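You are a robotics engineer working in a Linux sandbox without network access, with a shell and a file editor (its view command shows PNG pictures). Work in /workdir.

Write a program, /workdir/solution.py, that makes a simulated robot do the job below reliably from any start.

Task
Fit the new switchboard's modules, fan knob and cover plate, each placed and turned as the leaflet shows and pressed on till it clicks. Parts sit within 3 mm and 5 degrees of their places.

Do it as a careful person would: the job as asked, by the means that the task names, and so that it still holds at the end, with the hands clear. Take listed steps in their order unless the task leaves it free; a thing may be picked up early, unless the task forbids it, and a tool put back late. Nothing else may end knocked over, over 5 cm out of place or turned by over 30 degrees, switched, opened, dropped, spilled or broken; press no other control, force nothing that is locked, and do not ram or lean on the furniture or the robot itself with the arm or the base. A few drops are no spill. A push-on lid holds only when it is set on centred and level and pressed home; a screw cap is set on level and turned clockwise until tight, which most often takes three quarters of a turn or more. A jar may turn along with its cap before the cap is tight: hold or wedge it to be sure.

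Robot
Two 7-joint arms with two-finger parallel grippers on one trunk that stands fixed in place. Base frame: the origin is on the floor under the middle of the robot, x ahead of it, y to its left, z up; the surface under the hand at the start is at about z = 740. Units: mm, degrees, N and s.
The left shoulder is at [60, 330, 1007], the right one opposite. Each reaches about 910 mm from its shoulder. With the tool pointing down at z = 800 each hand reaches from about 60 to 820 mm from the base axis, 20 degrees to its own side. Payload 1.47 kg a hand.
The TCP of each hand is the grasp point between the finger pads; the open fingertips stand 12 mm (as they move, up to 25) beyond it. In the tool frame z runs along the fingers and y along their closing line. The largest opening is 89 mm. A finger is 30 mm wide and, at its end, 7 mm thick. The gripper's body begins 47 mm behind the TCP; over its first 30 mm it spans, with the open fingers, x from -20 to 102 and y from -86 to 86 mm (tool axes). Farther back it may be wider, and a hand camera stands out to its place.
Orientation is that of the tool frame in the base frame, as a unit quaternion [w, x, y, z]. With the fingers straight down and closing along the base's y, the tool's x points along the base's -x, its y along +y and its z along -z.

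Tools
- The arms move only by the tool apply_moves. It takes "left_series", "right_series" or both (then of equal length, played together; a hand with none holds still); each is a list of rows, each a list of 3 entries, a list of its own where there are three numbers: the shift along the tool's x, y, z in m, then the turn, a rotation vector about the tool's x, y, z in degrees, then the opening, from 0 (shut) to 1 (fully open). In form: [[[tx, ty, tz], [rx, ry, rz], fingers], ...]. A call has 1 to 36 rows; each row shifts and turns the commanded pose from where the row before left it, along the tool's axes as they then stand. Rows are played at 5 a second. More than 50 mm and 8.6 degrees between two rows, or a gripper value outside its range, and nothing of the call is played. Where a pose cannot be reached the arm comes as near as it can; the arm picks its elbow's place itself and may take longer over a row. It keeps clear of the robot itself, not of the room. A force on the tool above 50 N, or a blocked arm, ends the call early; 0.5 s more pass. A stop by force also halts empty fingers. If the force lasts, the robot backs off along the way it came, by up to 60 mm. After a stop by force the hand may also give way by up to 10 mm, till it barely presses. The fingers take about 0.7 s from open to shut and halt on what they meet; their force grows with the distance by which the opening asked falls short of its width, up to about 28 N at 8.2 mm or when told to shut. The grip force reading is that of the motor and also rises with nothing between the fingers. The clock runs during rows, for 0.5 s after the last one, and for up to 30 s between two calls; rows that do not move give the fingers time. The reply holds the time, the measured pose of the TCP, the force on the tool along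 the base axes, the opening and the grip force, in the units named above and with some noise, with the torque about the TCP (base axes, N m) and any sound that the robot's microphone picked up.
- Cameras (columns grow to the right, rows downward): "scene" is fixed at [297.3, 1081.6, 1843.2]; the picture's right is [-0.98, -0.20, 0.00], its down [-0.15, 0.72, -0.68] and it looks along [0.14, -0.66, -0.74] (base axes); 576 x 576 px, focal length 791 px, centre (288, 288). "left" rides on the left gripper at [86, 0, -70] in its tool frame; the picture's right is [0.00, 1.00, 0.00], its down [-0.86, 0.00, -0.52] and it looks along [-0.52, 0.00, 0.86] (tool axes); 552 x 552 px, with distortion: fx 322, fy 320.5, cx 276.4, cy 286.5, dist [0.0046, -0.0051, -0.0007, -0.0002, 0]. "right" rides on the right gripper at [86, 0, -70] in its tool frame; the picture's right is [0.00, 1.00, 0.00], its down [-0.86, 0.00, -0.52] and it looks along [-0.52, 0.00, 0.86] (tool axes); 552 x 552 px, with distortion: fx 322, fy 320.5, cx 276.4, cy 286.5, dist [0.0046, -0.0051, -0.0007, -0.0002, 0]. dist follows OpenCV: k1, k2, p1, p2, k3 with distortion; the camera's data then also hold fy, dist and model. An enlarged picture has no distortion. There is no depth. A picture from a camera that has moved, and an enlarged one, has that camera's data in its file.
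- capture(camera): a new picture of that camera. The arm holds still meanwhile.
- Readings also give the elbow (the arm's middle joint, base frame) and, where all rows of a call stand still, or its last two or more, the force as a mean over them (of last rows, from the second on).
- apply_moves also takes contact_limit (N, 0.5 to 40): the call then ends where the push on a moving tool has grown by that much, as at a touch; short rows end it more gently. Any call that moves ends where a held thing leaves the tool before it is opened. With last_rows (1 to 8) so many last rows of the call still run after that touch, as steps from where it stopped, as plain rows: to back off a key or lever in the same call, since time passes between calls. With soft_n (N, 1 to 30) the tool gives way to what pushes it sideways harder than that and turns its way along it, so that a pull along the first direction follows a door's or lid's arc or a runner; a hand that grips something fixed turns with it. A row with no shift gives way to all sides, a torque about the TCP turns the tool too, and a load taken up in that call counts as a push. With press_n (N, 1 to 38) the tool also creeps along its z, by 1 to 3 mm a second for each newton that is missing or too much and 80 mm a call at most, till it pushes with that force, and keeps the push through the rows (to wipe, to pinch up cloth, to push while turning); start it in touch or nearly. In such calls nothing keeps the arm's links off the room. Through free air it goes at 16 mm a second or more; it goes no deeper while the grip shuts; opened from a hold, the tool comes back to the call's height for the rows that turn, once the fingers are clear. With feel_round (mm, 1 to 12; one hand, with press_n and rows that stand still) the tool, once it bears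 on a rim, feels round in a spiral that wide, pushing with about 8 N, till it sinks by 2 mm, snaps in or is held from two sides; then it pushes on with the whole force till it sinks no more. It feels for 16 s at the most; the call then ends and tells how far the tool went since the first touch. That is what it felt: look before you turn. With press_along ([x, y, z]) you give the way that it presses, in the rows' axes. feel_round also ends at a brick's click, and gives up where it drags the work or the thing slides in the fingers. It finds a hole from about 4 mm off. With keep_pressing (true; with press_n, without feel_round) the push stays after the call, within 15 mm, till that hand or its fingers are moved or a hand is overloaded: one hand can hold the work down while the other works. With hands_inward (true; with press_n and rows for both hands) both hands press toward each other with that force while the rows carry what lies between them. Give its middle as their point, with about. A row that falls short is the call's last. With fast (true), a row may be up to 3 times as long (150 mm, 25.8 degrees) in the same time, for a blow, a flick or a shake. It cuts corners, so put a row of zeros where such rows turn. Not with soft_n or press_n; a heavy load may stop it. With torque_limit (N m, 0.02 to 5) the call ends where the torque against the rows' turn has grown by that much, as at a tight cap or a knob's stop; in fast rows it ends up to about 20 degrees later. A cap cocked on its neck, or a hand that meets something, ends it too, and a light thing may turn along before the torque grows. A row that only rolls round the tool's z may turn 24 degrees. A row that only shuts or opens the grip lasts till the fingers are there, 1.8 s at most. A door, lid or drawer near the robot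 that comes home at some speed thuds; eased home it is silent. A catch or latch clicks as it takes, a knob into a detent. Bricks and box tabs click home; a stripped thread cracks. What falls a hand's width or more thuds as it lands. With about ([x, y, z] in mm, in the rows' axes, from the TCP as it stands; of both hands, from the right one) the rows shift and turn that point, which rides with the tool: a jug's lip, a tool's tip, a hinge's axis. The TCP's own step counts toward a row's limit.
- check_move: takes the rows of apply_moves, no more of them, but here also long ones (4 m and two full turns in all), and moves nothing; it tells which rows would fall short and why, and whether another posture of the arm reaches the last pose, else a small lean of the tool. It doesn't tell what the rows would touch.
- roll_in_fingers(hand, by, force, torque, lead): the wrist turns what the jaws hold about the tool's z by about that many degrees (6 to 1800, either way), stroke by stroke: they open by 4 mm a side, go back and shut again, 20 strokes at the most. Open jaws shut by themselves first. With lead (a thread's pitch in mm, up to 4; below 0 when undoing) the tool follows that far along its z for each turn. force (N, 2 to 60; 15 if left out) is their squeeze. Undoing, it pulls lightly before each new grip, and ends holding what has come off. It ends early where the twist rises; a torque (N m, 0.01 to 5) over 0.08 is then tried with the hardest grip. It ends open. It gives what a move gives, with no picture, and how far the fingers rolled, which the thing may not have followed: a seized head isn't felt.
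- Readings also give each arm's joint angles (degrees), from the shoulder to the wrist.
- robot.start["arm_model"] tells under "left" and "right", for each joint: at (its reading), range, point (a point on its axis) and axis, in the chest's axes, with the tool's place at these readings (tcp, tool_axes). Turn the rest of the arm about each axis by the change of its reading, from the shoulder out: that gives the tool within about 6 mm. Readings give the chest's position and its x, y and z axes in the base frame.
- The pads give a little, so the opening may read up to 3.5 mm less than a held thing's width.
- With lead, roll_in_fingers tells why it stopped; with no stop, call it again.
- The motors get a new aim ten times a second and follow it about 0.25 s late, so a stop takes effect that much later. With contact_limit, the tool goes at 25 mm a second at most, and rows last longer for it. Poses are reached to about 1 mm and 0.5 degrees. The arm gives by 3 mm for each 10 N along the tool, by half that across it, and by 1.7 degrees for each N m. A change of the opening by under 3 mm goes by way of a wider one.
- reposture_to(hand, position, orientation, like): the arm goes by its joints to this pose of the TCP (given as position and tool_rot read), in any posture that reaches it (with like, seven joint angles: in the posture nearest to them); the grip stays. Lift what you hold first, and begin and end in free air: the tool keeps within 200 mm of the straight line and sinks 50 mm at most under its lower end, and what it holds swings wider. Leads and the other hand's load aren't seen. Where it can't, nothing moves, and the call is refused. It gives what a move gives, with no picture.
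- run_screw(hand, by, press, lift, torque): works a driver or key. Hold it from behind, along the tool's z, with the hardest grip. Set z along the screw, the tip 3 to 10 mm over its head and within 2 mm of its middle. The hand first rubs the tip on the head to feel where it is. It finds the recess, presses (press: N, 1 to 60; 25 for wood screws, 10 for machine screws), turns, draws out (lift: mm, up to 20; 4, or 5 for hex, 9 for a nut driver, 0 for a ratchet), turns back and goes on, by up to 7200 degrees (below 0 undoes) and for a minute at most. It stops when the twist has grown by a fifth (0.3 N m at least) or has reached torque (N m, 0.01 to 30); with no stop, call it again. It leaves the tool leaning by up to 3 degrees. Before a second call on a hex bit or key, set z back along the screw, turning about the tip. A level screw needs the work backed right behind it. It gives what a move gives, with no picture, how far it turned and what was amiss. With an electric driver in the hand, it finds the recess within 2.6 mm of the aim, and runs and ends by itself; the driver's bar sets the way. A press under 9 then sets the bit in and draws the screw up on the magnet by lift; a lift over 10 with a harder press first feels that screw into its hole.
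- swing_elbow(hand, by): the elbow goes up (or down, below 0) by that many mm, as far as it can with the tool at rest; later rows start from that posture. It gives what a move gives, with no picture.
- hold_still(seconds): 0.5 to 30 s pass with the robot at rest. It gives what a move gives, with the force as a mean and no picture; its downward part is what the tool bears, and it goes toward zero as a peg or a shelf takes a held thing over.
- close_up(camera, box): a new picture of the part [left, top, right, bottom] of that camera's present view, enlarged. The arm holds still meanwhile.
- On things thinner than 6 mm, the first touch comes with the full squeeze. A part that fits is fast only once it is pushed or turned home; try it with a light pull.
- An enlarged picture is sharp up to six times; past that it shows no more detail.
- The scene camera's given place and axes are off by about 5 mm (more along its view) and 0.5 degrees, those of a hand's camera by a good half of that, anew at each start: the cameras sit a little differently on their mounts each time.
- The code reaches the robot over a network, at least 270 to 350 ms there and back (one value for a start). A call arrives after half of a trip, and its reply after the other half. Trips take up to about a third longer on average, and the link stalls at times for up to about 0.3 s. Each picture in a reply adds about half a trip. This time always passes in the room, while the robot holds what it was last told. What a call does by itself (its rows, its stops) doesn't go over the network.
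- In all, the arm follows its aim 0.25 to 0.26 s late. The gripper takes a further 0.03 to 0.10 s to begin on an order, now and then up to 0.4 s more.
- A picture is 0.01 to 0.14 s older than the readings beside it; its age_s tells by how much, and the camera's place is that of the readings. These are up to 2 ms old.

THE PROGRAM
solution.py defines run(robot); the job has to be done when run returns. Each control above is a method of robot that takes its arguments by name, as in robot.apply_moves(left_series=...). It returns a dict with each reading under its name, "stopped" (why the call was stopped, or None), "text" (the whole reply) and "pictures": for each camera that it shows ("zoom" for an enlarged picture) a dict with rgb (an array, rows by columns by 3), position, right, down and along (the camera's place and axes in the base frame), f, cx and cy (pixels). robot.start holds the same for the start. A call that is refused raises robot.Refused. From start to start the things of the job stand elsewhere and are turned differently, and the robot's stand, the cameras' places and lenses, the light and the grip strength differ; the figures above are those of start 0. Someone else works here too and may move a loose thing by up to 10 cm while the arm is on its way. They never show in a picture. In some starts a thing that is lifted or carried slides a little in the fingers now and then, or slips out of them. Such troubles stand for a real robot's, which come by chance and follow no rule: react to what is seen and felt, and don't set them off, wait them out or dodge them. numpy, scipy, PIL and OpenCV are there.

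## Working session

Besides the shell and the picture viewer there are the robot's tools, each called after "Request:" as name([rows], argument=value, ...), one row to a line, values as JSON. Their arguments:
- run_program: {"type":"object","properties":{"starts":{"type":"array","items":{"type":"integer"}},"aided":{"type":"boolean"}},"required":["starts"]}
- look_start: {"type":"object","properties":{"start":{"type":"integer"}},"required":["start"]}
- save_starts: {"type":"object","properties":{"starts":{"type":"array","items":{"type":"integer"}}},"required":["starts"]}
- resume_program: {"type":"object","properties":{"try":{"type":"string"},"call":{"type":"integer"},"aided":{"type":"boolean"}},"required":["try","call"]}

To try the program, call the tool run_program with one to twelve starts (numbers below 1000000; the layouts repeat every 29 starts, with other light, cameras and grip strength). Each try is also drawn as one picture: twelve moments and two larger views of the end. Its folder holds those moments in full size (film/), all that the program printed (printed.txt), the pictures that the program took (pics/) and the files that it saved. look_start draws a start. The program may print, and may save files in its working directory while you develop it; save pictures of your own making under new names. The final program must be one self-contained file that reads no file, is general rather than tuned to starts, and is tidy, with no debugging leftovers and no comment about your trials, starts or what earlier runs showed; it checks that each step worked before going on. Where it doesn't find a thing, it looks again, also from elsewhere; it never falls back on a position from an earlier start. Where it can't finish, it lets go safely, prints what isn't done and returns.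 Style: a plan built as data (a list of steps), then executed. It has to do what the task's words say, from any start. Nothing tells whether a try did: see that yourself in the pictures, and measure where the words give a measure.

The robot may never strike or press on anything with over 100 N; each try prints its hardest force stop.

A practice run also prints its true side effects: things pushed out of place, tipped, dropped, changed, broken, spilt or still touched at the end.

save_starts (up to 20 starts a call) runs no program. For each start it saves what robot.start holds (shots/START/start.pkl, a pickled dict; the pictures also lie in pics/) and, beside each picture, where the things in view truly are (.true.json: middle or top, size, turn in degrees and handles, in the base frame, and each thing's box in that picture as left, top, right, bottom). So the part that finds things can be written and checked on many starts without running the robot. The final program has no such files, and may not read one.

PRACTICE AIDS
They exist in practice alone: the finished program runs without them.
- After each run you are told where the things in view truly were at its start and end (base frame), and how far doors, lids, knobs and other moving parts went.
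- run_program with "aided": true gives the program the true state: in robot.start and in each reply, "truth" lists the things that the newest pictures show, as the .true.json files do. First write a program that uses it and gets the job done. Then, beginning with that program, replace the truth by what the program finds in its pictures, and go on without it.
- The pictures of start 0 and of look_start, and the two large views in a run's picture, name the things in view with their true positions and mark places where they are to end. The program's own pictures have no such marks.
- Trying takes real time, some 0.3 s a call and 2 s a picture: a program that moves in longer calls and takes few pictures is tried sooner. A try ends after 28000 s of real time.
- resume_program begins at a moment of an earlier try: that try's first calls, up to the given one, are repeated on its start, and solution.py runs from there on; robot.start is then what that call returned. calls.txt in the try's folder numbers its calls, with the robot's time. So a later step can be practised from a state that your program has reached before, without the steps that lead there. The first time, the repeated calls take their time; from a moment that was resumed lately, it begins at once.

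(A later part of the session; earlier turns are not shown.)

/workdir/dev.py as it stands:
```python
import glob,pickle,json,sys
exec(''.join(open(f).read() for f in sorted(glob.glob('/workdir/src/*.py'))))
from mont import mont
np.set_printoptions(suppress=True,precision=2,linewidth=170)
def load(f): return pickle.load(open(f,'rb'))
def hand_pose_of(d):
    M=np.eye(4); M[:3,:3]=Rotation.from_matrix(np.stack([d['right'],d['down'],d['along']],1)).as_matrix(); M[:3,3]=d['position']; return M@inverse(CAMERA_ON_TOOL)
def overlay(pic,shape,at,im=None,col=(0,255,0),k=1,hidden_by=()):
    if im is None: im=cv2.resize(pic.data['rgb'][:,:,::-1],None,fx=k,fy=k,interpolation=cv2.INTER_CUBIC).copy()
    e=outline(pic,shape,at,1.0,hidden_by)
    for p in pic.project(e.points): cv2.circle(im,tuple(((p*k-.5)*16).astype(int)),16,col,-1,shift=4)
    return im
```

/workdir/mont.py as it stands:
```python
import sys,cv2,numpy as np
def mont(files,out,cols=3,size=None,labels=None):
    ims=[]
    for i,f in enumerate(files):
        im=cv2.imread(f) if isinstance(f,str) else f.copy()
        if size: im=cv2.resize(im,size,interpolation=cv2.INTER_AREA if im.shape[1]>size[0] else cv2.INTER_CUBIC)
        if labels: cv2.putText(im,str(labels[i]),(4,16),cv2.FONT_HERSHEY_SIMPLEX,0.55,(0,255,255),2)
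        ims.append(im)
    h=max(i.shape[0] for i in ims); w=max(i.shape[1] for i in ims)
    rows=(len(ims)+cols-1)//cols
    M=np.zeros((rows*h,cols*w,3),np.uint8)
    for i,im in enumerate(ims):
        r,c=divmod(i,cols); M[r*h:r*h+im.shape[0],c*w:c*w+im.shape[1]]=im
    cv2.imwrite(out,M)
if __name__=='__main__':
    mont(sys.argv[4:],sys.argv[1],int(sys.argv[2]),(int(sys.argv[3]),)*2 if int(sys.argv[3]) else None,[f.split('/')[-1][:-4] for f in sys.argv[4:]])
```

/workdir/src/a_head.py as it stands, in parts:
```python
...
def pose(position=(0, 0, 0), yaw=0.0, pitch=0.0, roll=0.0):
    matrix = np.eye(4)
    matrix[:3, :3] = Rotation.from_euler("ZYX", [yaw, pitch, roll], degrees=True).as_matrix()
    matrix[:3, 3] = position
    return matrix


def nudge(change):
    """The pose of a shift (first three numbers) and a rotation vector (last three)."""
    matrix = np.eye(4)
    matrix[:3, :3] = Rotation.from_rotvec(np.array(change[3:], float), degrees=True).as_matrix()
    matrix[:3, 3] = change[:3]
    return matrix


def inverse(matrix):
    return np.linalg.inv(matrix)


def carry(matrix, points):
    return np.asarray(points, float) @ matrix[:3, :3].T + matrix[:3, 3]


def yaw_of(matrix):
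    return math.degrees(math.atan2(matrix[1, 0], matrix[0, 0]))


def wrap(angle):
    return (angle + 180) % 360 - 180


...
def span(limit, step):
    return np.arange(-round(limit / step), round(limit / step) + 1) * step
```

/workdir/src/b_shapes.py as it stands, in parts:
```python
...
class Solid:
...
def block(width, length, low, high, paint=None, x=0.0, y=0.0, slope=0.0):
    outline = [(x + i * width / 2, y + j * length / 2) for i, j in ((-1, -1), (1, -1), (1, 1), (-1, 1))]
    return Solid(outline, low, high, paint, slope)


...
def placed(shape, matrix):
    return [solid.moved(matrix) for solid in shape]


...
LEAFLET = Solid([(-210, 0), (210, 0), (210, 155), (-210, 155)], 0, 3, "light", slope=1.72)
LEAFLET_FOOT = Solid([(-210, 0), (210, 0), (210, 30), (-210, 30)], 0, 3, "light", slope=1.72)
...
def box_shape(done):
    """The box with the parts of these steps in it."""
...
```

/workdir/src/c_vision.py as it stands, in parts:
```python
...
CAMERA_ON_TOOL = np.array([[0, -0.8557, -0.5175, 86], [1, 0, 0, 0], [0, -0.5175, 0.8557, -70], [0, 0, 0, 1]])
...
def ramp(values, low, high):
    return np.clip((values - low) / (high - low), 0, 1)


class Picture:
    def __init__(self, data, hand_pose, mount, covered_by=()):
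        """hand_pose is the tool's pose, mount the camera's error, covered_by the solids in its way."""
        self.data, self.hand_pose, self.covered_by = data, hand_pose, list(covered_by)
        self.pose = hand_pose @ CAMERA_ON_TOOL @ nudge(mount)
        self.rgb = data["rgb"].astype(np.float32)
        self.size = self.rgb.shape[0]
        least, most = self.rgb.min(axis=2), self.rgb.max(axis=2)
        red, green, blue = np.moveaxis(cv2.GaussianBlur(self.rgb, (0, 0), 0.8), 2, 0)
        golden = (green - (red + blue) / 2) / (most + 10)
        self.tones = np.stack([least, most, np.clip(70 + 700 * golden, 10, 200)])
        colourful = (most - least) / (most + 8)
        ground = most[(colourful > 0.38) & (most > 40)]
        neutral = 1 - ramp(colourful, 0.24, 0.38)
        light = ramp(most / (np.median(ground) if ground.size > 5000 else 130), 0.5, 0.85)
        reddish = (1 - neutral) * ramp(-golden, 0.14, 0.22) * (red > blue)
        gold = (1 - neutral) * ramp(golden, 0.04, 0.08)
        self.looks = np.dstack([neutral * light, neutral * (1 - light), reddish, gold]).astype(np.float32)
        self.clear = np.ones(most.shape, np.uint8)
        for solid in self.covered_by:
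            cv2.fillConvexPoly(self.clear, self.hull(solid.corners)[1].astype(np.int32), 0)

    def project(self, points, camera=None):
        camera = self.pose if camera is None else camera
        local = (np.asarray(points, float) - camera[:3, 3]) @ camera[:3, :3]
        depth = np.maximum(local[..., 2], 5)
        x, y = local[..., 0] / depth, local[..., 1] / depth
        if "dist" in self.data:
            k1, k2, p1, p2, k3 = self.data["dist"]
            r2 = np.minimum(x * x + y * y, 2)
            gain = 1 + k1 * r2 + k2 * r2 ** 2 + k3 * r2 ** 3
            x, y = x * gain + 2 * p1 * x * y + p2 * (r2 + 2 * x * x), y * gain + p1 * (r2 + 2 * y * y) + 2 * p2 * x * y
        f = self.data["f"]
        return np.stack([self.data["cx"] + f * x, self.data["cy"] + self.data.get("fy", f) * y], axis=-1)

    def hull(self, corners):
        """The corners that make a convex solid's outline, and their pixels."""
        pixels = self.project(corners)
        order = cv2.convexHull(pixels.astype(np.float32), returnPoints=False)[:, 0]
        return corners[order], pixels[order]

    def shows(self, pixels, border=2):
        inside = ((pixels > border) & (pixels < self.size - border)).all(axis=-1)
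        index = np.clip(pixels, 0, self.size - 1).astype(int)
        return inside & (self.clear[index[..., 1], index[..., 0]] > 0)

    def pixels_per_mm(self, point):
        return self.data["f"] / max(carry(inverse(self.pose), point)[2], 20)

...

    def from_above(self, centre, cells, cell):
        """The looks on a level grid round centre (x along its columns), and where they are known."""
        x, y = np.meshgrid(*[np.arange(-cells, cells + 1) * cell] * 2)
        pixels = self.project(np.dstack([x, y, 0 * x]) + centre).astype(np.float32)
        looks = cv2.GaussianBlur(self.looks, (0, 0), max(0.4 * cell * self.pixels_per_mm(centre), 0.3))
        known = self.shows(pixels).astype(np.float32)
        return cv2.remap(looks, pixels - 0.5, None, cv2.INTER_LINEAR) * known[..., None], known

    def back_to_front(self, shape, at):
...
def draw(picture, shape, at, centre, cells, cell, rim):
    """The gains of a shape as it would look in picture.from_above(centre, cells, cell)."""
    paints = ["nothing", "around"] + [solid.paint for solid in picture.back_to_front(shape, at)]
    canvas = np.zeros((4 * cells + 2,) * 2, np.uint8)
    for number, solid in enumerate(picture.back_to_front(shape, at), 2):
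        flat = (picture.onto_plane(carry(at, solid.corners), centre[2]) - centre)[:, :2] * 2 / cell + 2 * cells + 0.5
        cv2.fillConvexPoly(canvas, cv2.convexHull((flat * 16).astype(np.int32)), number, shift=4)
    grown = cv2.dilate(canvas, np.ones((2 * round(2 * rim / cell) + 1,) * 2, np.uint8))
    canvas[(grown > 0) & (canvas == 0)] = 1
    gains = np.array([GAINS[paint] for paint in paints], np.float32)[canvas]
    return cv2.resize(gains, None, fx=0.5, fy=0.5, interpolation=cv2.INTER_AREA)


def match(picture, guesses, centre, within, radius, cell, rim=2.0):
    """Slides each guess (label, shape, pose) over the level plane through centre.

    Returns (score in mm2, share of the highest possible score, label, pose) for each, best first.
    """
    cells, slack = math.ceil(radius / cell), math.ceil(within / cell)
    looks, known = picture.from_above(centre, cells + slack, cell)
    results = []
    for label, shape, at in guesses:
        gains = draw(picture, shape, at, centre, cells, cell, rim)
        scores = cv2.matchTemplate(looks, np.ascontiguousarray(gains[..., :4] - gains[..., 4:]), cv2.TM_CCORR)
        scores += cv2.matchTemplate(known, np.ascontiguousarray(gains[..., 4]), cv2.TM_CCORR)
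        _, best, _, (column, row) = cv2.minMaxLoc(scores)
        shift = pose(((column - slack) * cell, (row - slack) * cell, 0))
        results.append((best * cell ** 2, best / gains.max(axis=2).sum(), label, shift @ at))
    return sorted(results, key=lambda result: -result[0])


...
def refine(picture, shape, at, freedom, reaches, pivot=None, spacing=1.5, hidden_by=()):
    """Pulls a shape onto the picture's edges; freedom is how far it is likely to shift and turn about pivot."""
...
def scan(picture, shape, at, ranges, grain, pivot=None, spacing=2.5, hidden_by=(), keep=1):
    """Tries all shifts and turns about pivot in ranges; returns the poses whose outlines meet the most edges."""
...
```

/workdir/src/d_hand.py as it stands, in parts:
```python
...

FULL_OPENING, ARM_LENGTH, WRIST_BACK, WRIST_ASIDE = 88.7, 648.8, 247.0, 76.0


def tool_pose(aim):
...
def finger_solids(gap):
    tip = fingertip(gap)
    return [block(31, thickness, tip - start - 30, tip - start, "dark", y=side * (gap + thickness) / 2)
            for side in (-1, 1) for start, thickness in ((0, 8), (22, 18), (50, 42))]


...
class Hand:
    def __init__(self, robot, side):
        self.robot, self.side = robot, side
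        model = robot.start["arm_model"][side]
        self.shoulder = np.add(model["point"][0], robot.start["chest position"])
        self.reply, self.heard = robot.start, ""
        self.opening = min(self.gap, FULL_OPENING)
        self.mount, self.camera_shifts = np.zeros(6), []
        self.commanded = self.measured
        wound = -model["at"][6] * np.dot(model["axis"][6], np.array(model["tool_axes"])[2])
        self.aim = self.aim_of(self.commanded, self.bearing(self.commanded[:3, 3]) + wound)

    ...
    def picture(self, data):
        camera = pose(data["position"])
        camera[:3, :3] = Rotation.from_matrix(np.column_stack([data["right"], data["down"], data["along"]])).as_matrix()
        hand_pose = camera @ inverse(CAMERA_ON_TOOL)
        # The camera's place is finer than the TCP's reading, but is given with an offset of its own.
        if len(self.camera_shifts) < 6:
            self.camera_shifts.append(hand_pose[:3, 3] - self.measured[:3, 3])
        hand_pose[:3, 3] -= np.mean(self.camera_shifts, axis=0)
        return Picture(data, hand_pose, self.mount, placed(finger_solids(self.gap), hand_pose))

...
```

View /workdir/tmp/m.png

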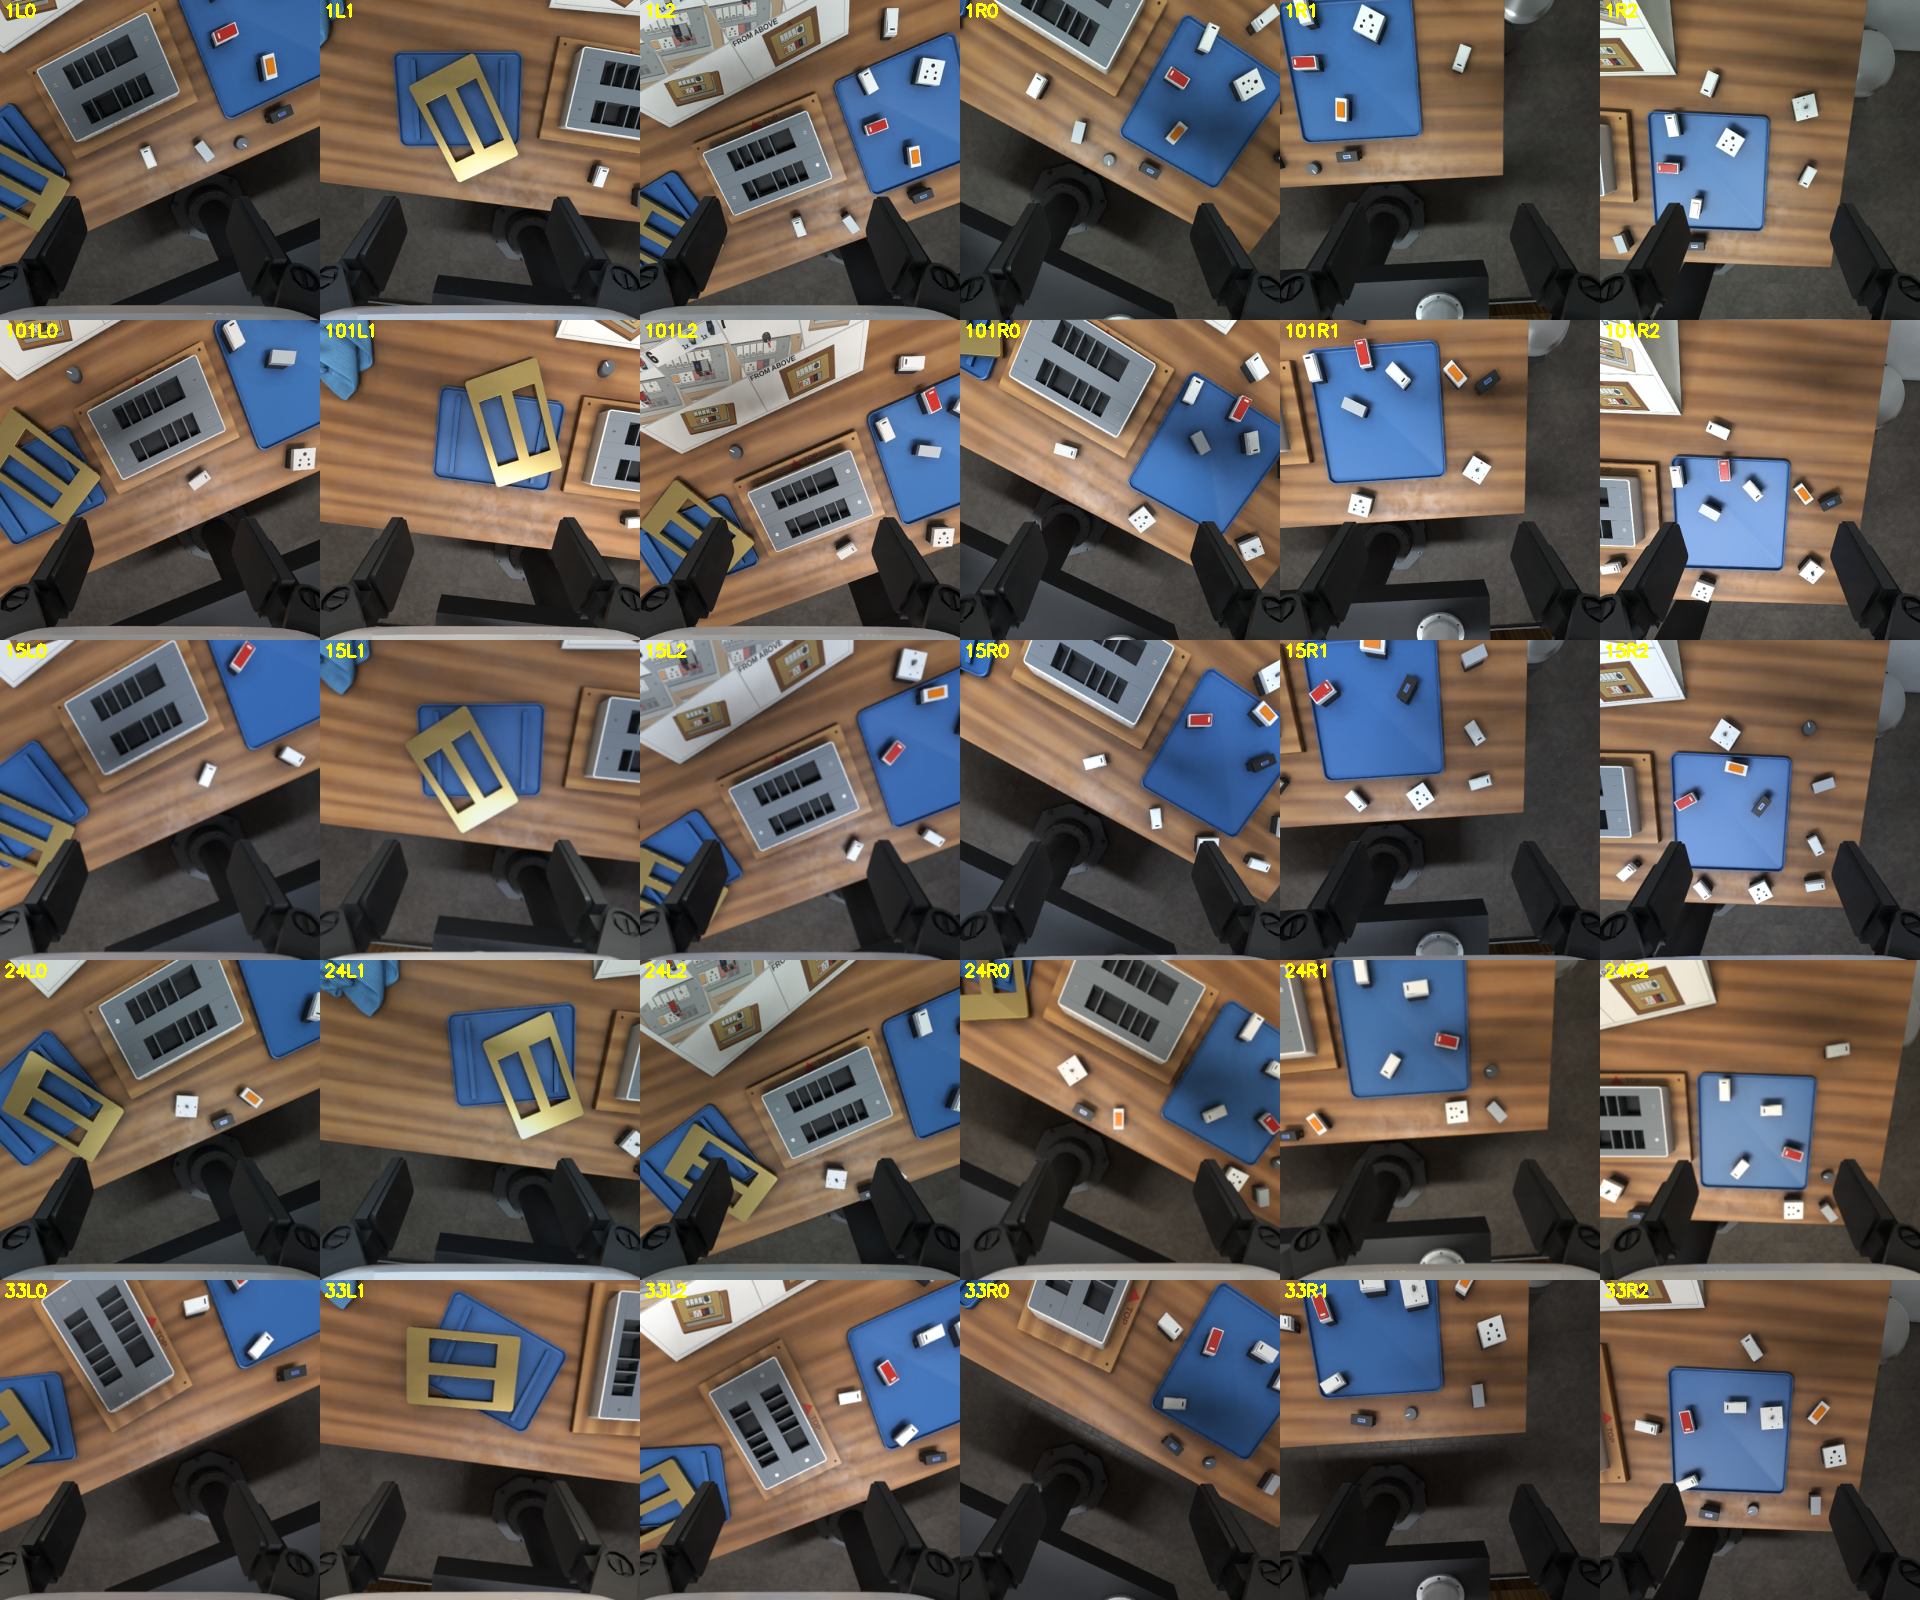

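```bash
cd /workdir && python3 - <<'E'
p='/workdir/src/c_vision.py'; s=open(p).read()
s=s.replace('''        self.tones = np.stack([least, most, np.clip(70 + 700 * golden, 10, 200)])
''','''        self.tones = np.stack([least, most, green * np.clip(1 + 8 * golden, 0.3, 2.5)])
''')
s=s.replace('''        self.clear = np.ones(most.shape, np.uint8)
''','''        self.blue = ((1 - neutral) * (blue > red)).astype(np.float32)
        self.clear = np.ones(most.shape, np.uint8)
''')
s=s.replace('''    def from_above(self, centre, cells, cell):
        """The looks on a level grid round centre (x along its columns), and where they are known."""
        x, y = np.meshgrid(*[np.arange(-cells, cells + 1) * cell] * 2)
        pixels = self.project(np.dstack([x, y, 0 * x]) + centre).astype(np.float32)
        looks = cv2.GaussianBlur(self.looks, (0, 0), max(0.4 * cell * self.pixels_per_mm(centre), 0.3))
        known = self.shows(pixels).astype(np.float32)
        return cv2.remap(looks, pixels - 0.5, None, cv2.INTER_LINEAR) * known[..., None], known
''','''    def from_above(self, layers, centre, cells, cell):
        """Layers of the picture on level_grid(centre, cells, cell), and where they are known."""
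        pixels = self.project(level_grid(centre, cells, cell)).astype(np.float32)
        layers = cv2.GaussianBlur(layers, (0, 0), max(0.4 * cell * self.pixels_per_mm(centre), 0.3))
        known = self.shows(pixels).astype(np.float32)
        return cv2.remap(layers, pixels - 0.5, None, cv2.INTER_LINEAR) * known[..., None], known
''')
s=s.replace('''class Picture:
''','''def level_grid(centre, cells, cell):
    """Points on a level square, x along its columns."""
    x, y = np.meshgrid(*[np.arange(-cells, cells + 1) * cell] * 2)
    return np.dstack([x, y, 0 * x]) + centre


class Picture:
''')
s=s.replace("picture.from_above(centre, cells + slack, cell)","picture.from_above(picture.looks, centre, cells + slack, cell)")
s=s.replace('"""The gains of a shape as it would look in picture.from_above(centre, cells, cell)."""','"""The gains of a shape as the picture would show it on level_grid(centre, cells, cell)."""')
open(p,'w').write(s)
p='/workdir/src/d_hand.py'; s=open(p).read()
s=s.replace("placed(finger_solids(self.gap), hand_pose))","placed(finger_solids(self.gap) + [PALM], hand_pose))")
s=s.replace("247.0, 76.0\n","247.0, 76.0\nPALM = block(64, 124, -70, -46)\n")
open(p,'w').write(s)
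E
cat >> dev.py <<'E'
import time
def pic_of(d,mount=np.zeros(6),gap=88.7): return Picture(d['data'],d['hand'],mount,placed(finger_solids(gap)+[PALM],d['hand']))
def sets(): return [(f.split('/')[1][9:],load(f)) for f in sorted(glob.glob('runs/01[56]_*/data.pkl'))]
def truth(D,n): return [t for t in D['truth'] if n in t['name']]
def looks_img(p):
    L=p.looks; im=L[...,0:1]*np.array([255,255,255])+L[...,1:2]*np.array([90,90,90])+L[...,2:3]*np.array([0,0,255])+L[...,3:4]*np.array([0,220,220])+p.blue[...,None]*np.array([120,0,0])
    im=im*p.clear[...,None]+(1-p.clear[...,None])*np.array([0,70,0]); return np.clip(im,0,255).astype(np.uint8)
E
cat > tmp/v9.py <<'E'
import sys; sys.path.insert(0,'/workdir')
from dev import *
ims=[];lab=[]
for n,D in sets():
    for k in ['L1','L2','R2']:
        ims.append(looks_img(pic_of(D[k]))); lab.append(n+k)
mont(ims,'tmp/m.png',6,(320,320),lab)
E
python3 tmp/v9.py
```

```text
(no output)
```

View /workdir/tmp/m.png

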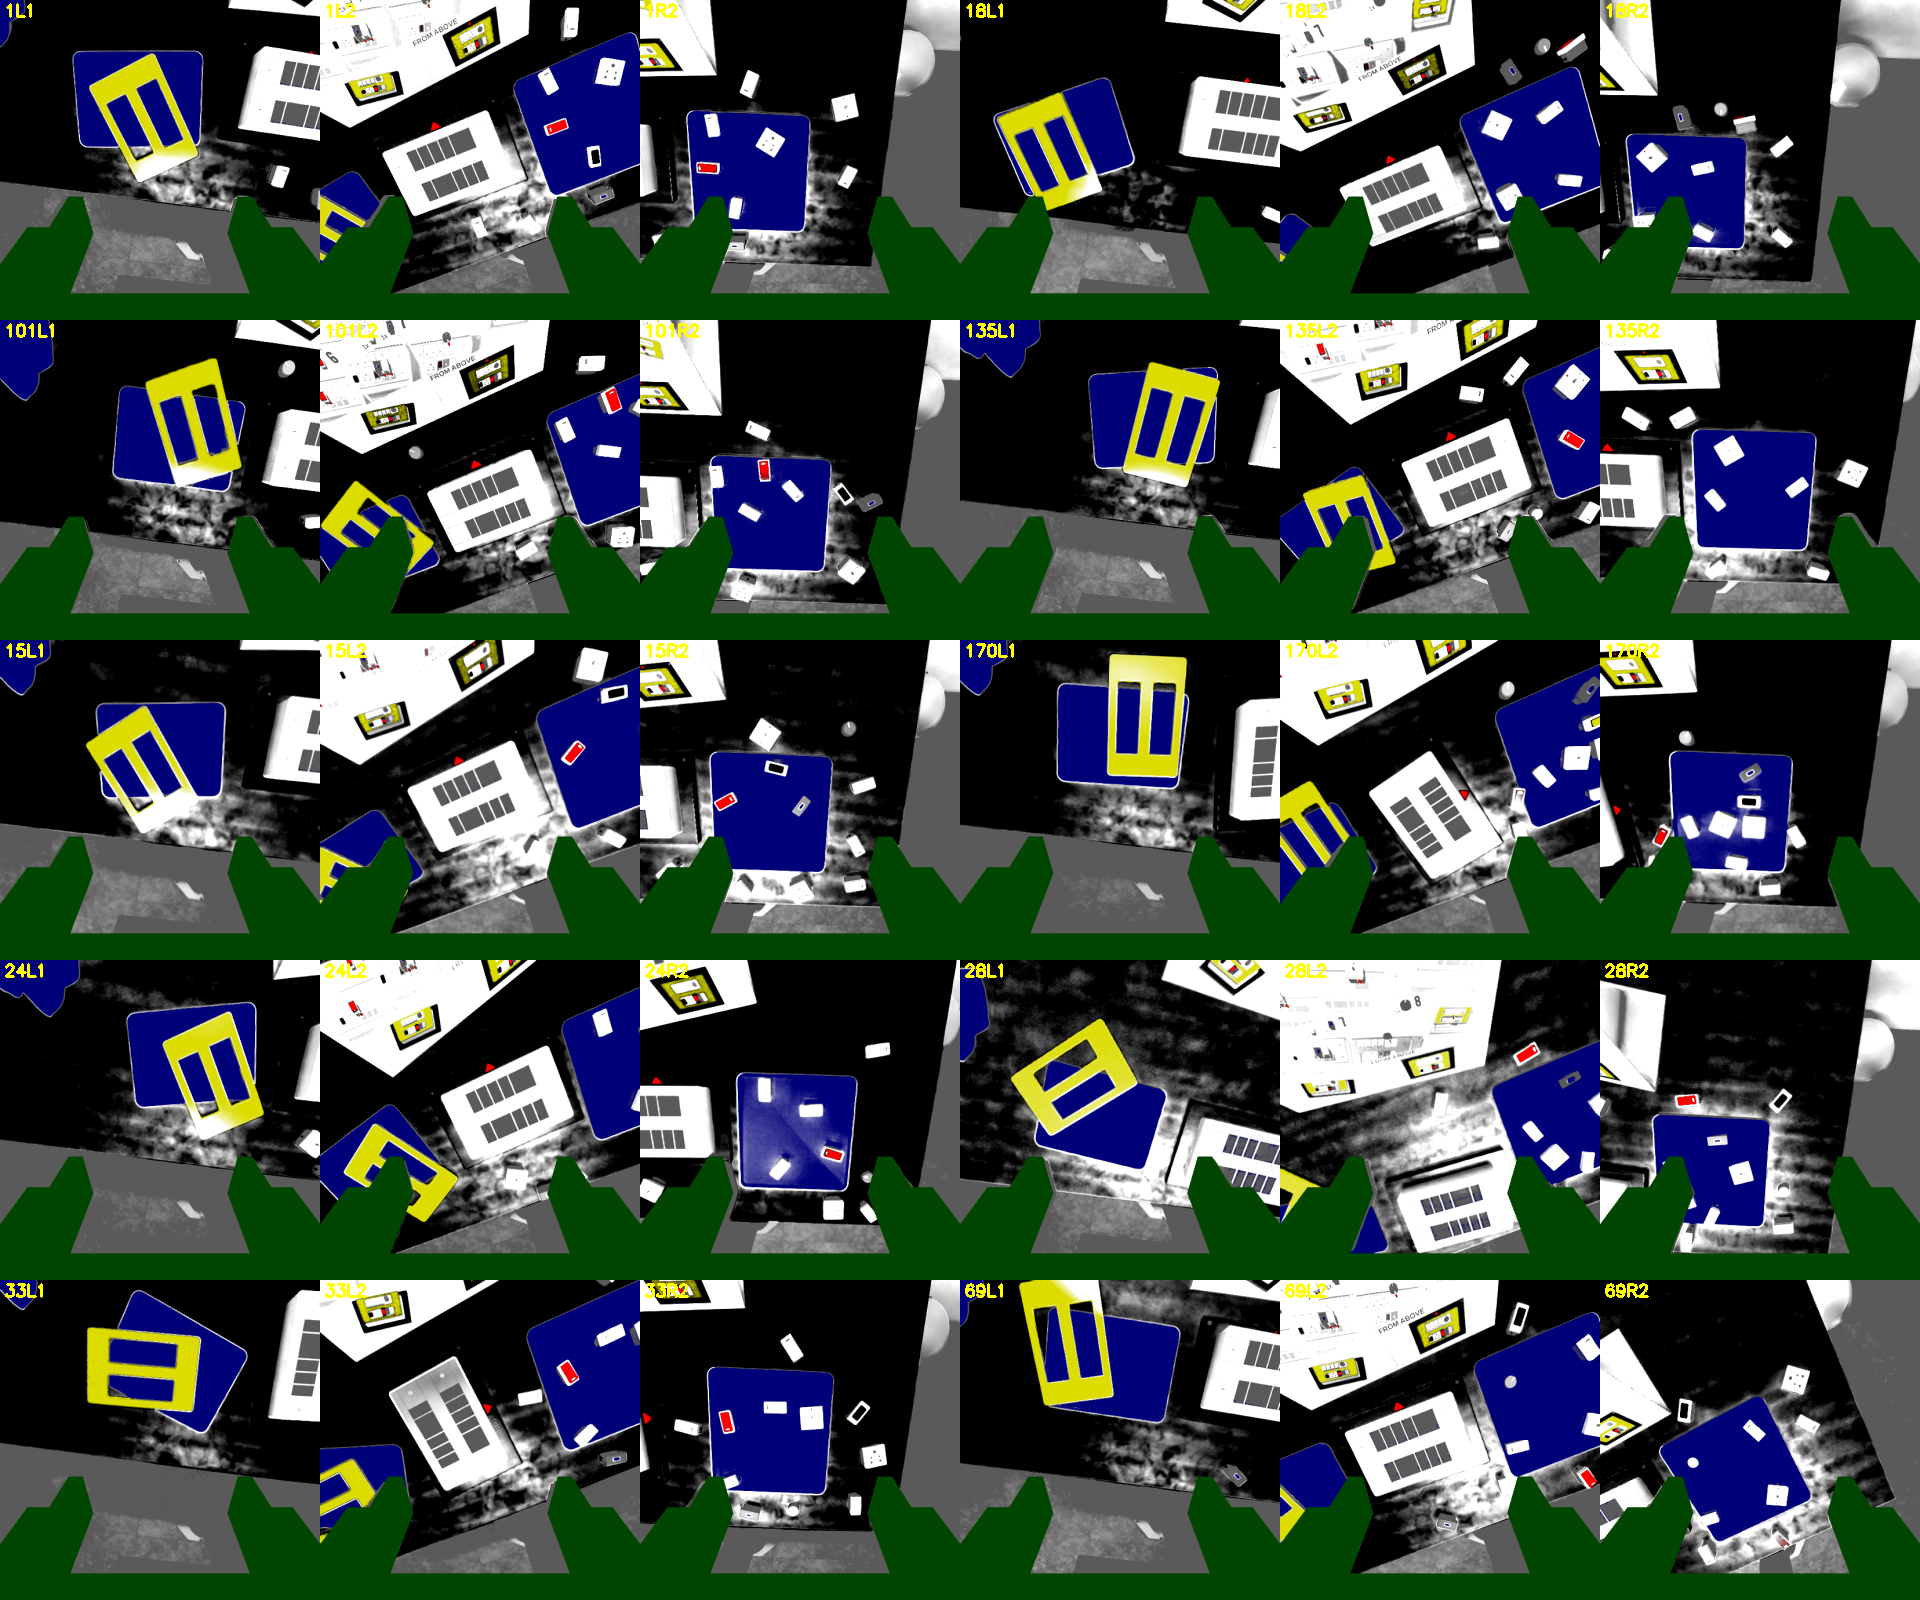

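```bash
cd /workdir && cat > tmp/v10.py <<'E'
import sys; sys.path.insert(0,'/workdir')
from dev import *
def warm(c): c=np.array(c,float); return (c[...,0]-c[...,2])/(c.max(-1)+8)
for n,D in sets():
  for k in ['L2','R2']:
    p=pic_of(D[k]); rgb=cv2.GaussianBlur(p.rgb,(0,0),1.0); W=warm(rgb)
    out={}
    for nm,off in [('rocker',(0,4,31)),('socket',(14,12,29)),('blank',(0,0,29)),('charger',(0,15,29)),('knob',(0,-5,15)),('grid',(0,0,54))]:
        v=[]
        for t in truth(D,nm):
            px=p.project(carry(pose((*t['centre'][:2],t['foot_top_z'][0]),t['yaw']),off))
            if p.shows(px,5): v.append((W[int(px[1]),int(px[0])],rgb[int(px[1]),int(px[0])].max()))
        if v: v=np.array(v); out[nm[:2]]='%.2f/%d'%(v[:,0].mean(),v[:,1].mean())
    # wood / tray samples
    G=level_grid(np.array([660,-100,740.]),50,8).reshape(-1,3); G=G[(G[:,0]>470)&(G[:,0]<780)&(G[:,1]>-450)&(G[:,1]<200)]
    ok=np.ones(len(G),bool); tray=np.zeros(len(G),bool)
    for t in D['truth']:
        loc=abs(carry(inverse(pose(t['centre'],t['yaw'])),G))[:,:2]-np.array(t['size'][:2])/2
        if t['name']=='module tray': tray=loc.max(1)<-15; ok&=abs(loc.max(1))>15
        else: ok&=loc.max(1)>30
    px=p.project(G); ok&=p.shows(px,5); w=W[px[ok,1].astype(int),px[ok,0].astype(int)]; b=rgb.max(2)[px[ok,1].astype(int),px[ok,0].astype(int)]; tr=tray[ok]
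    print(n,k,out,'wood',np.percentile(w[~tr],[2,10,50]),int(np.median(b[~tr])),'tray',np.percentile(w[tr],[50,98]) if tr.any() else '','palm',warm(rgb[540:,200:350].mean((0,1))).round(2))
E
python3 tmp/v10.py
```

```text
1 L2 {'ro': '-0.04/238', 'so': '-0.05/245', 'bl': '-0.09/227', 'ch': '-0.12/81', 'gr': '-0.14/139'} wood [0.23 0.25 0.33] 158 tray [-0.58 -0.54] palm -0.07
1 R2 {'ro': '-0.03/248', 'so': '-0.03/254', 'ch': '-0.07/81'} wood [0.27 0.3  0.37] 162 tray [-0.43 -0.41] palm 0.05
18 L2 {'ro': '0.04/227', 'ch': '-0.01/47', 'kn': '-0.03/86', 'gr': '-0.05/120'} wood [0.31 0.35 0.4 ] 137 tray [-0.48 -0.43] palm 0.2
18 R2 {'ro': '-0.02/245', 'bl': '-0.07/183', 'ch': '-0.05/66', 'kn': '-0.11/103'} wood [0.29 0.33 0.4 ] 148 tray [-0.44 -0.39] palm -0.02
101 L2 {'ro': '0.03/243', 'so': '0.03/246', 'bl': '-0.04/213', 'kn': '-0.09/100', 'gr': '-0.08/150'} wood [0.26 0.31 0.43] 168 tray [-0.58 -0.53] palm 0.0
101 R2 {'ro': '-0.00/254', 'so': '-0.00/254', 'bl': '-0.05/254', 'ch': '-0.10/62'} wood [0.31 0.33 0.39] 166 tray [-0.39 -0.38] palm 0.08
135 L2 {'ro': '-0.01/214', 'ch': '-0.09/99', 'kn': '-0.10/138', 'gr': '-0.10/144'} wood [0.26 0.29 0.34] 161 tray [-0.61 -0.58] palm -0.02
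135 R2 {'ro': '-0.04/247', 'so': '-0.06/238', 'bl': '-0.10/214'} wood [0.26 0.28 0.35] 171 tray [-0.44 -0.42] palm -0.11
15 L2 {'ro': '-0.06/252', 'gr': '-0.18/144'} wood [0.21 0.24 0.29] 154 tray [-0.63 -0.59] palm -0.06
15 R2 {'ro': '-0.07/247', 'so': '-0.01/254', 'bl': '-0.15/191', 'ch': '-0.15/93', 'kn': '-0.18/84'} wood [0.22 0.28 0.34] 151 tray [-0.46 -0.44] palm -0.11
170 L2 {'ro': '-0.00/254', 'kn': '-0.14/146', 'gr': '-0.13/197'} wood [0.25 0.3  0.38] 214 tray [-0.58 -0.56] palm 0.06
170 R2 {'ro': '-0.00/254', 'so': '0.00/254', 'bl': '-0.06/241', 'ch': '-0.06/80', 'kn': '-0.11/123'} wood [0.27 0.31 0.41] 174 tray [-0.42 -0.37] palm 0.1
24 L2 {'ro': '-0.07/223', 'ch': '-0.11/90', 'gr': '-0.14/137'} wood [0.26 0.28 0.34] 145 tray [-0.62 -0.6 ] palm -0.08
24 R2 {'ro': '0.05/236', 'so': '0.02/254', 'bl': '0.02/193', 'kn': '-0.01/94', 'gr': '-0.02/141'} wood [0.13 0.35 0.4 ] 182 tray [-0.36 -0.33] palm 0.07
28 L2 {'ro': '-0.14/220', 'so': '-0.13/232', 'ch': '-0.21/48', 'gr': '-0.23/142'} wood [0.19 0.22 0.3 ] 107 tray [-0.6  -0.57] palm -0.14
28 R2 {'ro': '-0.01/254', 'bl': '-0.15/200', 'ch': '-0.16/95', 'kn': '-0.18/135'} wood [0.28 0.3  0.35] 133 tray [-0.49 -0.45] palm -0.1
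33 L2 {'ro': '-0.00/254', 'ch': '0.11/83', 'gr': '-0.11/142'} wood [0.25 0.29 0.35] 171 tray [-0.61 -0.57] palm 0.02
33 R2 {'ro': '-0.00/219', 'so': '-0.01/204', 'bl': '-0.05/162', 'ch': '-0.06/96', 'kn': '-0.08/150'} wood [0.31 0.34 0.39] 150 tray [-0.43 -0.4 ] palm 0.12
69 L2 {'ro': '-0.03/240', 'ch': '-0.15/102', 'kn': '-0.20/116', 'gr': '-0.17/152'} wood [0.19 0.22 0.3 ] 162 tray [-0.6  -0.57] palm 0.11
69 R2 {'ro': '-0.04/250', 'so': '-0.08/246', 'kn': '-0.18/133', 'gr': '-0.16/164'} wood [0.23 0.26 0.33] 151 tray [-0.48 -0.45] palm -0.05
```

```bash
cd /workdir && python3 - <<'E'
p='/workdir/src/c_vision.py'; s=open(p).read()
a=s.index("class Picture:"); b=s.index("    def project(self")
s=s[:a]+'''class Picture:
    def __init__(self, data, hand_pose, mount, tint, covered_by):
        """hand_pose is the tool's pose, mount and tint the camera's errors, covered_by the solids in its way."""
        self.data, self.hand_pose = data, hand_pose
        self.pose = hand_pose @ CAMERA_ON_TOOL @ nudge(mount)
        self.size = data["rgb"].shape[0]
        rgb = np.minimum(data["rgb"] * (tint.max() / tint), 255).astype(np.float32)
        red, green, blue = np.moveaxis(cv2.GaussianBlur(rgb, (0, 0), 0.8), 2, 0)
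        least, most = rgb.min(axis=2), rgb.max(axis=2)
        warmth, golden = (red - blue) / (most + 8), (green - (red + blue) / 2) / (most + 10)
        self.tones = np.stack([least, most, green * np.clip(1 + 8 * golden, 0.3, 2.5)])
        warm, cool = ramp(warmth, 0.11, 0.23), ramp(-warmth, 0.2, 0.33)
        ground = most[(warm + cool > 0.9) & (most > 40)]
        brightness = most / (np.median(ground) if ground.size > 5000 else 130)
        light, neutral = ramp(brightness, 0.52, 0.87), 1 - warm - cool
        reddish, gold = warm * ramp(-golden, 0.14, 0.22), warm * ramp(golden, 0.04, 0.08)
        self.looks = np.dstack([neutral * light, neutral * (1 - light), reddish, gold]).astype(np.float32)
        self.ground = np.dstack([(warm - gold) * (brightness > 0.5), cool * (brightness > 0.3)]).astype(np.float32)
        self.clear = np.ones(most.shape, np.uint8)
        self.blank_out(covered_by)

    def blank_out(self, solids):
        for solid in solids:
            cv2.fillConvexPoly(self.clear, self.hull(solid.corners)[1].astype(np.int32), 0)

'''+s[b:]
s=s.replace("    def project(self, points, camera=None):\n        camera = self.pose if camera is None else camera\n        local = (np.asarray(points, float) - camera[:3, 3]) @ camera[:3, :3]\n","    def project(self, points):\n        local = (np.asarray(points, float) - self.pose[:3, 3]) @ self.pose[:3, :3]\n")
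open(p,'w').write(s)
p='/workdir/src/d_hand.py'; s=open(p).read()
s=s.replace("self.mount, self.camera_shifts = np.zeros(6), []","self.mount, self.tint, self.camera_shifts = np.zeros(6), np.ones(3), []")
s=s.replace("Picture(data, hand_pose, self.mount, placed","Picture(data, hand_pose, self.mount, self.tint, placed")
open(p,'w').write(s)
p='/workdir/dev.py'; s=open(p).read()
s=s.replace("def pic_of(d,mount=np.zeros(6),gap=88.7): return Picture(d['data'],d['hand'],mount,","def pic_of(d,mount=np.zeros(6),tint=np.ones(3),gap=88.7): return Picture(d['data'],d['hand'],mount,tint,")
s=s.replace("p.blue[...,None]*np.array([120,0,0])","p.ground[...,1:]*np.array([120,0,0])+p.ground[...,:1]*np.array([0,25,60])")
open(p,'w').write(s)
E
cat > src/f_finding.py <<'E'
# ---------------------------------------------------------------- finding things in pictures

PLATE_COLOUR = np.array([0.93, 0.99, 1.02])
ON_THE_TABLE = (6, 6, 1.5, 0.3, 0.3, 4)


def spot_box(picture, done, near, within, yaws):
    """Roughly where the box is, or None."""
    guesses = [(None, box_shape(done), pose(near, yaw)) for yaw in yaws]
    _, share, _, at = match(picture, guesses, near, within, radius=185, cell=4, rim=20)[0]
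    return at if share > 0.3 else None


def fit_box(picture, done, at, slack, turns=(0,), depth=1.5, hidden_by=()):
    """The box's exact pose, from a guess that may be off by slack."""
    shape, fits = box_shape(done), []
    for turn in turns:
        guess = at @ pose(yaw=turn)
        if slack > 1.5:
            ranges = [span(slack, 2), span(slack, 2), span(depth - 1.5, 6), [0], [0], span(0.6 * slack, 1.5)]
            guess = scan(picture, shape, guess, ranges, 2, spacing=4, hidden_by=hidden_by)[0]
        freedom = (4, 4, depth, 0.25 * depth, 0.25 * depth, 2)
        fits.append(refine(picture, shape, guess, freedom, (2.5, 1.5, 0.8), spacing=2.5, hidden_by=hidden_by))
    return max(fits, key=lambda fit: fit.support)


def levelled(matrix):
    return pose(matrix[:3, 3], yaw_of(matrix))


def calibrate(hand, views):
    """Finds the camera's errors from pictures of the box, each with the pose at which it shows it."""
    def misses(values):
        found = [values[:3] / 3, values[3:6] / 0.4]
        for picture, seen in views:
            camera = picture.hand_pose @ CAMERA_ON_TOOL @ nudge(values[:6])
            error = inverse(pose(values[6:9], values[9])) @ camera @ inverse(picture.pose) @ seen
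            found += [error[:3, 3] / 0.4, Rotation.from_matrix(error[:3, :3]).as_rotvec(degrees=True) / 0.2]
        return np.concatenate(found)

    seen = views[0][1]
    values = least_squares(misses, np.r_[hand.mount, seen[:3, 3], yaw_of(seen)], loss="soft_l1", f_scale=2).x
    colours = []
    for picture, seen in views:
        pixels = picture.project(carry(seen, [(x, y, 0) for x in span(60, 5) for y in (-5, 0, 5)]))
        columns, rows = pixels[picture.shows(pixels)].astype(int).T
        colours += list(picture.data["rgb"][rows, columns])
    hand.mount, hand.tint = values[:6], np.median(colours, axis=0) / PLATE_COLOUR
    return pose(values[6:9], values[9])


def find_leaflet(picture, table):
    """The middle of the leaflet's lower edge, or None."""
    shape = [Solid(LEAFLET.corners[::2, :2], 0, 3, "nothing", slope=1.72), LEAFLET_FOOT]
    at = pose((850, 50, table), -90)
    for within, turn, step in ((260, 50, 5), (40, 6, 2)):
        guesses = [(None, shape, at @ pose(yaw=yaw)) for yaw in span(turn, step)]
        _, share, _, at = match(picture, guesses, at[:3, 3], within, radius=270, cell=5, rim=25)[0]
    fit = refine(picture, [LEAFLET], at, (15, 8, 0.1, 0.1, 0.1, 3), (14, 8, 4, 2), spacing=6)
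    return fit.pose if share > 0.25 and fit.support > 0.4 else None


E
cat > tmp/v11.py <<'E'
import sys; sys.path.insert(0,'/workdir')
from dev import *
ims=[];lab=[];cal={}
class H: pass
for n,D in sets():
    t=truth(D,'grid')[0]; T=pose((*t['centre'][:2],794),t['yaw']); t0=time.time()
    p=pic_of(D['L2']); at=spot_box(p,[],np.array([620,60,794.]),260,range(0,360,8))
    z=pic_of(D['boxzoom']); fits=[fit_box(z,[],at,10,(tn,),8) for tn in (0,180)]; f=max(fits,key=lambda f:f.support)
    print(n,'spot',(at[:3,3]-T[:3,3]),round(wrap(yaw_of(at)-t['yaw'])),'fit',f.pose[:3,3]-T[:3,3],round(wrap(yaw_of(f.pose)-t['yaw']),1),[round(f.support,2) for f in fits],round(time.time()-t0,1))
    box=levelled(f.pose)
    for side in ('left','right'):
        h=H(); h.mount=np.zeros(6); V=[]
        for i in range(1,5):
            q=pic_of(D[f'cal{side}{i}']); ff=fit_box(q,[],box,8,depth=8); V.append((q,ff.pose,ff.support))
        box=calibrate(h,[v[:2] for v in V]); cal[n,side]=(h.mount,h.tint,box)
        err=[(q.hand_pose@CAMERA_ON_TOOL@nudge(h.mount)@inverse(q.pose)@s)[:3,3]-box[:3,3] for q,s,_ in V]
        print('  ',side,np.array([v[2] for v in V]),h.mount,h.tint/h.tint[1],'box',box[:3,3]-T[:3,3],round(wrap(yaw_of(box)-t['yaw']),1),'res',abs(np.array(err)).max().round(2))
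    p=pic_of(D['L2'],*cal[n,'left'][:2]); l=find_leaflet(p,740); cal[n,'leaflet']=l
    print('   leaflet',None if l is None else (l[:3,3],round(yaw_of(l))))
    im=overlay(p,box_shape([]),box)
    if l is not None: overlay(p,[LEAFLET],l,im,(0,0,255))
    ims.append(im); lab.append(n)
mont(ims,'tmp/m.png',5,(384,384),lab); pickle.dump(cal,open('tmp/cal.pkl','wb'))
E
python3 tmp/v11.py
```

```text
1 spot [0. 4. 0.] 179 fit [ 2.96  1.53 -0.5 ] 0.1 [0.9, 0.96] 2.8
   left [0.99 0.99 0.99 1.  ] [ 1.35  1.94 -0.4   0.04  0.33 -0.1 ] [0.97 1.   1.04] box [-0.18 -0.1  -0.12] 0.3 res 0.19
   right [1.   0.99 1.   0.99] [-0.8  -1.81 -0.35 -0.04  0.29 -0.08] [0.95 1.   1.02] box [-0.34 -0.16  0.37] 0.4 res 0.15
   leaflet (array([863.87,  84.59, 740.  ]), -87)
18 spot [-8.  3.  0.] 2 fit [-4.47  4.45 -0.37] 0.1 [0.99, 0.93] 2.8
   left [0.99 0.99 0.99 0.99] [ 1.92 -1.47  0.69  0.47 -0.09  0.12] [1.02 1.   0.98] box [-0.37  1.02  0.1 ] -0.1 res 0.13
   right [0.99 0.99 1.   0.99] [ 0.35  0.25 -1.71  0.02  0.12  0.06] [0.99 1.   1.01] box [-0.75  0.48 -0.44] 0.0 res 0.29
   leaflet None
101 spot [ 2. -5.  0.] 178 fit [ 0.46 -2.81 -0.71] 0.1 [0.93, 0.98] 2.6
   left [0.99 0.99 1.   0.99] [-1.17  1.07 -0.86 -0.19 -0.27  0.02] [1.   1.   1.02] box [-0.02  0.37  0.09] -0.0 res 0.17
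   right [1.   0.99 0.98 0.99] [ 0.55 -0.27  1.66  0.06  0.06  0.01] [0.97 1.   1.04] box [ 0.27 -0.34  1.5 ] 0.1 res 0.37
   leaflet None
135 spot [-1. -4.  0.] 178 fit [-0.1  -3.04 -4.03] -0.1 [0.92, 0.98] 2.6
   left [0.96 0.99 0.99 0.97] [-1.81  2.22 -2.49 -0.01 -0.16 -0.04] [0.98 1.   1.04] box [-0.58  0.23 -0.7 ] -0.0 res 0.17
   right [0.99 0.99 1.   1.  ] [ 0.98  3.03  3.21 -0.3  -0.06  0.21] [0.97 1.   1.06] box [-0.26  0.2   0.13] 0.3 res 0.16
   leaflet None
15 spot [-2.  1.  0.] 0 fit [2.3  1.24 0.17] -0.5 [0.96, 0.9] 2.4
   left [0.97 0.99 0.94 0.89] [ 0.76  0.52 -0.31 -0.08  0.31 -0.15] [0.96 1.   1.1 ] box [-0.04  0.03  0.06] -0.3 res 0.32
   right [1.   0.98 0.99 0.98] [-2.33 -0.16 -0.61  0.07  0.48  0.05] [0.96 1.   1.08] box [-0.21 -0.09  0.37] -0.2 res 0.31
   leaflet None
170 spot [1. 5. 0.] 2 fit [1.03 4.74 3.11] 0.4 [1.0, 0.93] 2.0
   left [1.   0.96 0.95 0.96] [ 2.56 -1.14  3.17  0.05  0.3   0.11] [0.97 1.   1.04] box [-0.17  0.1  -0.32] 0.4 res 0.12
   right [0.93 0.99 1.   0.99] [ 1.09 -1.69  0.79 -0.17  0.11 -0.02] [0.98 1.   1.01] box [-0.56 -0.11  1.2 ] 0.2 res 0.24
   leaflet (array([903.69,  43.33, 740.  ]), -85)
24 spot [-4. -1.  0.] 0 fit [-0.97 -1.68 -2.77] -0.2 [0.97, 0.91] 2.4
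   left [0.98 0.99 1.   1.  ] [-1.18  0.85 -2.22 -0.05  0.07 -0.08] [0.95 1.   1.02] box [-0.88  0.16 -0.26] -0.1 res 0.14
   right [1.   0.99 0.99 0.89] [-2.86 -0.56 -2.98 -0.09  0.02  0.16] [1.04 1.   0.97] box [-0.35 -0.01 -1.86] 0.2 res 0.35
   leaflet None
28 spot [ 2. -3.  0.] -180 fit [-1.27 -1.5  -2.89] 0.2 [0.9, 0.96] 2.9
   left [0.97 0.98 1.   0.99] [-2.21  0.3  -2.5  -0.03 -0.06  0.01] [0.91 1.   1.1 ] box [0.22 0.25 0.03] 0.2 res 0.17
   right [0.99 1.   1.   0.99] [-1.14  0.04 -0.26 -0.09 -0.27 -0.04] [0.93 1.   1.06] box [0.53 0.41 0.3 ] 0.2 res 0.19
   leaflet None
33 spot [-1.  5.  0.] -1 fit [-1.53  4.62 -2.42] -0.5 [0.96, 0.89] 2.6
   left [0.92 1.   0.98 1.  ] [ 3.19 -0.01 -1.73  0.42  0.1   0.03] [1.   1.   1.04] box [-0.07 -0.44  0.41] -0.5 res 0.11
   right [0.99 1.   1.   1.  ] [ 1.32 -0.99  2.25  0.16  0.08 -0.01] [1.   1.   1.03] box [ 0.46 -0.89  0.81] -0.6 res 0.38
   leaflet (array([950.53,  26.08, 740.  ]), -86)
69 spot [0. 1. 0.] -180 fit [0.84 0.46 1.48] 0.0 [0.9, 0.96] 2.7
   left [0.99 0.99 0.99 1.  ] [ 0.43 -1.51  1.37 -0.12  0.14 -0.11] [0.96 1.   1.06] box [-0.05 -0.1  -0.37] 0.1 res 0.47
   right [1.   0.99 1.   0.98] [ 0.15 -0.46  1.18  0.13  0.17 -0.03] [0.95 1.   1.04] box [-0.13 -0.48 -0.58] 0.1 res 0.46
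   leaflet None
```

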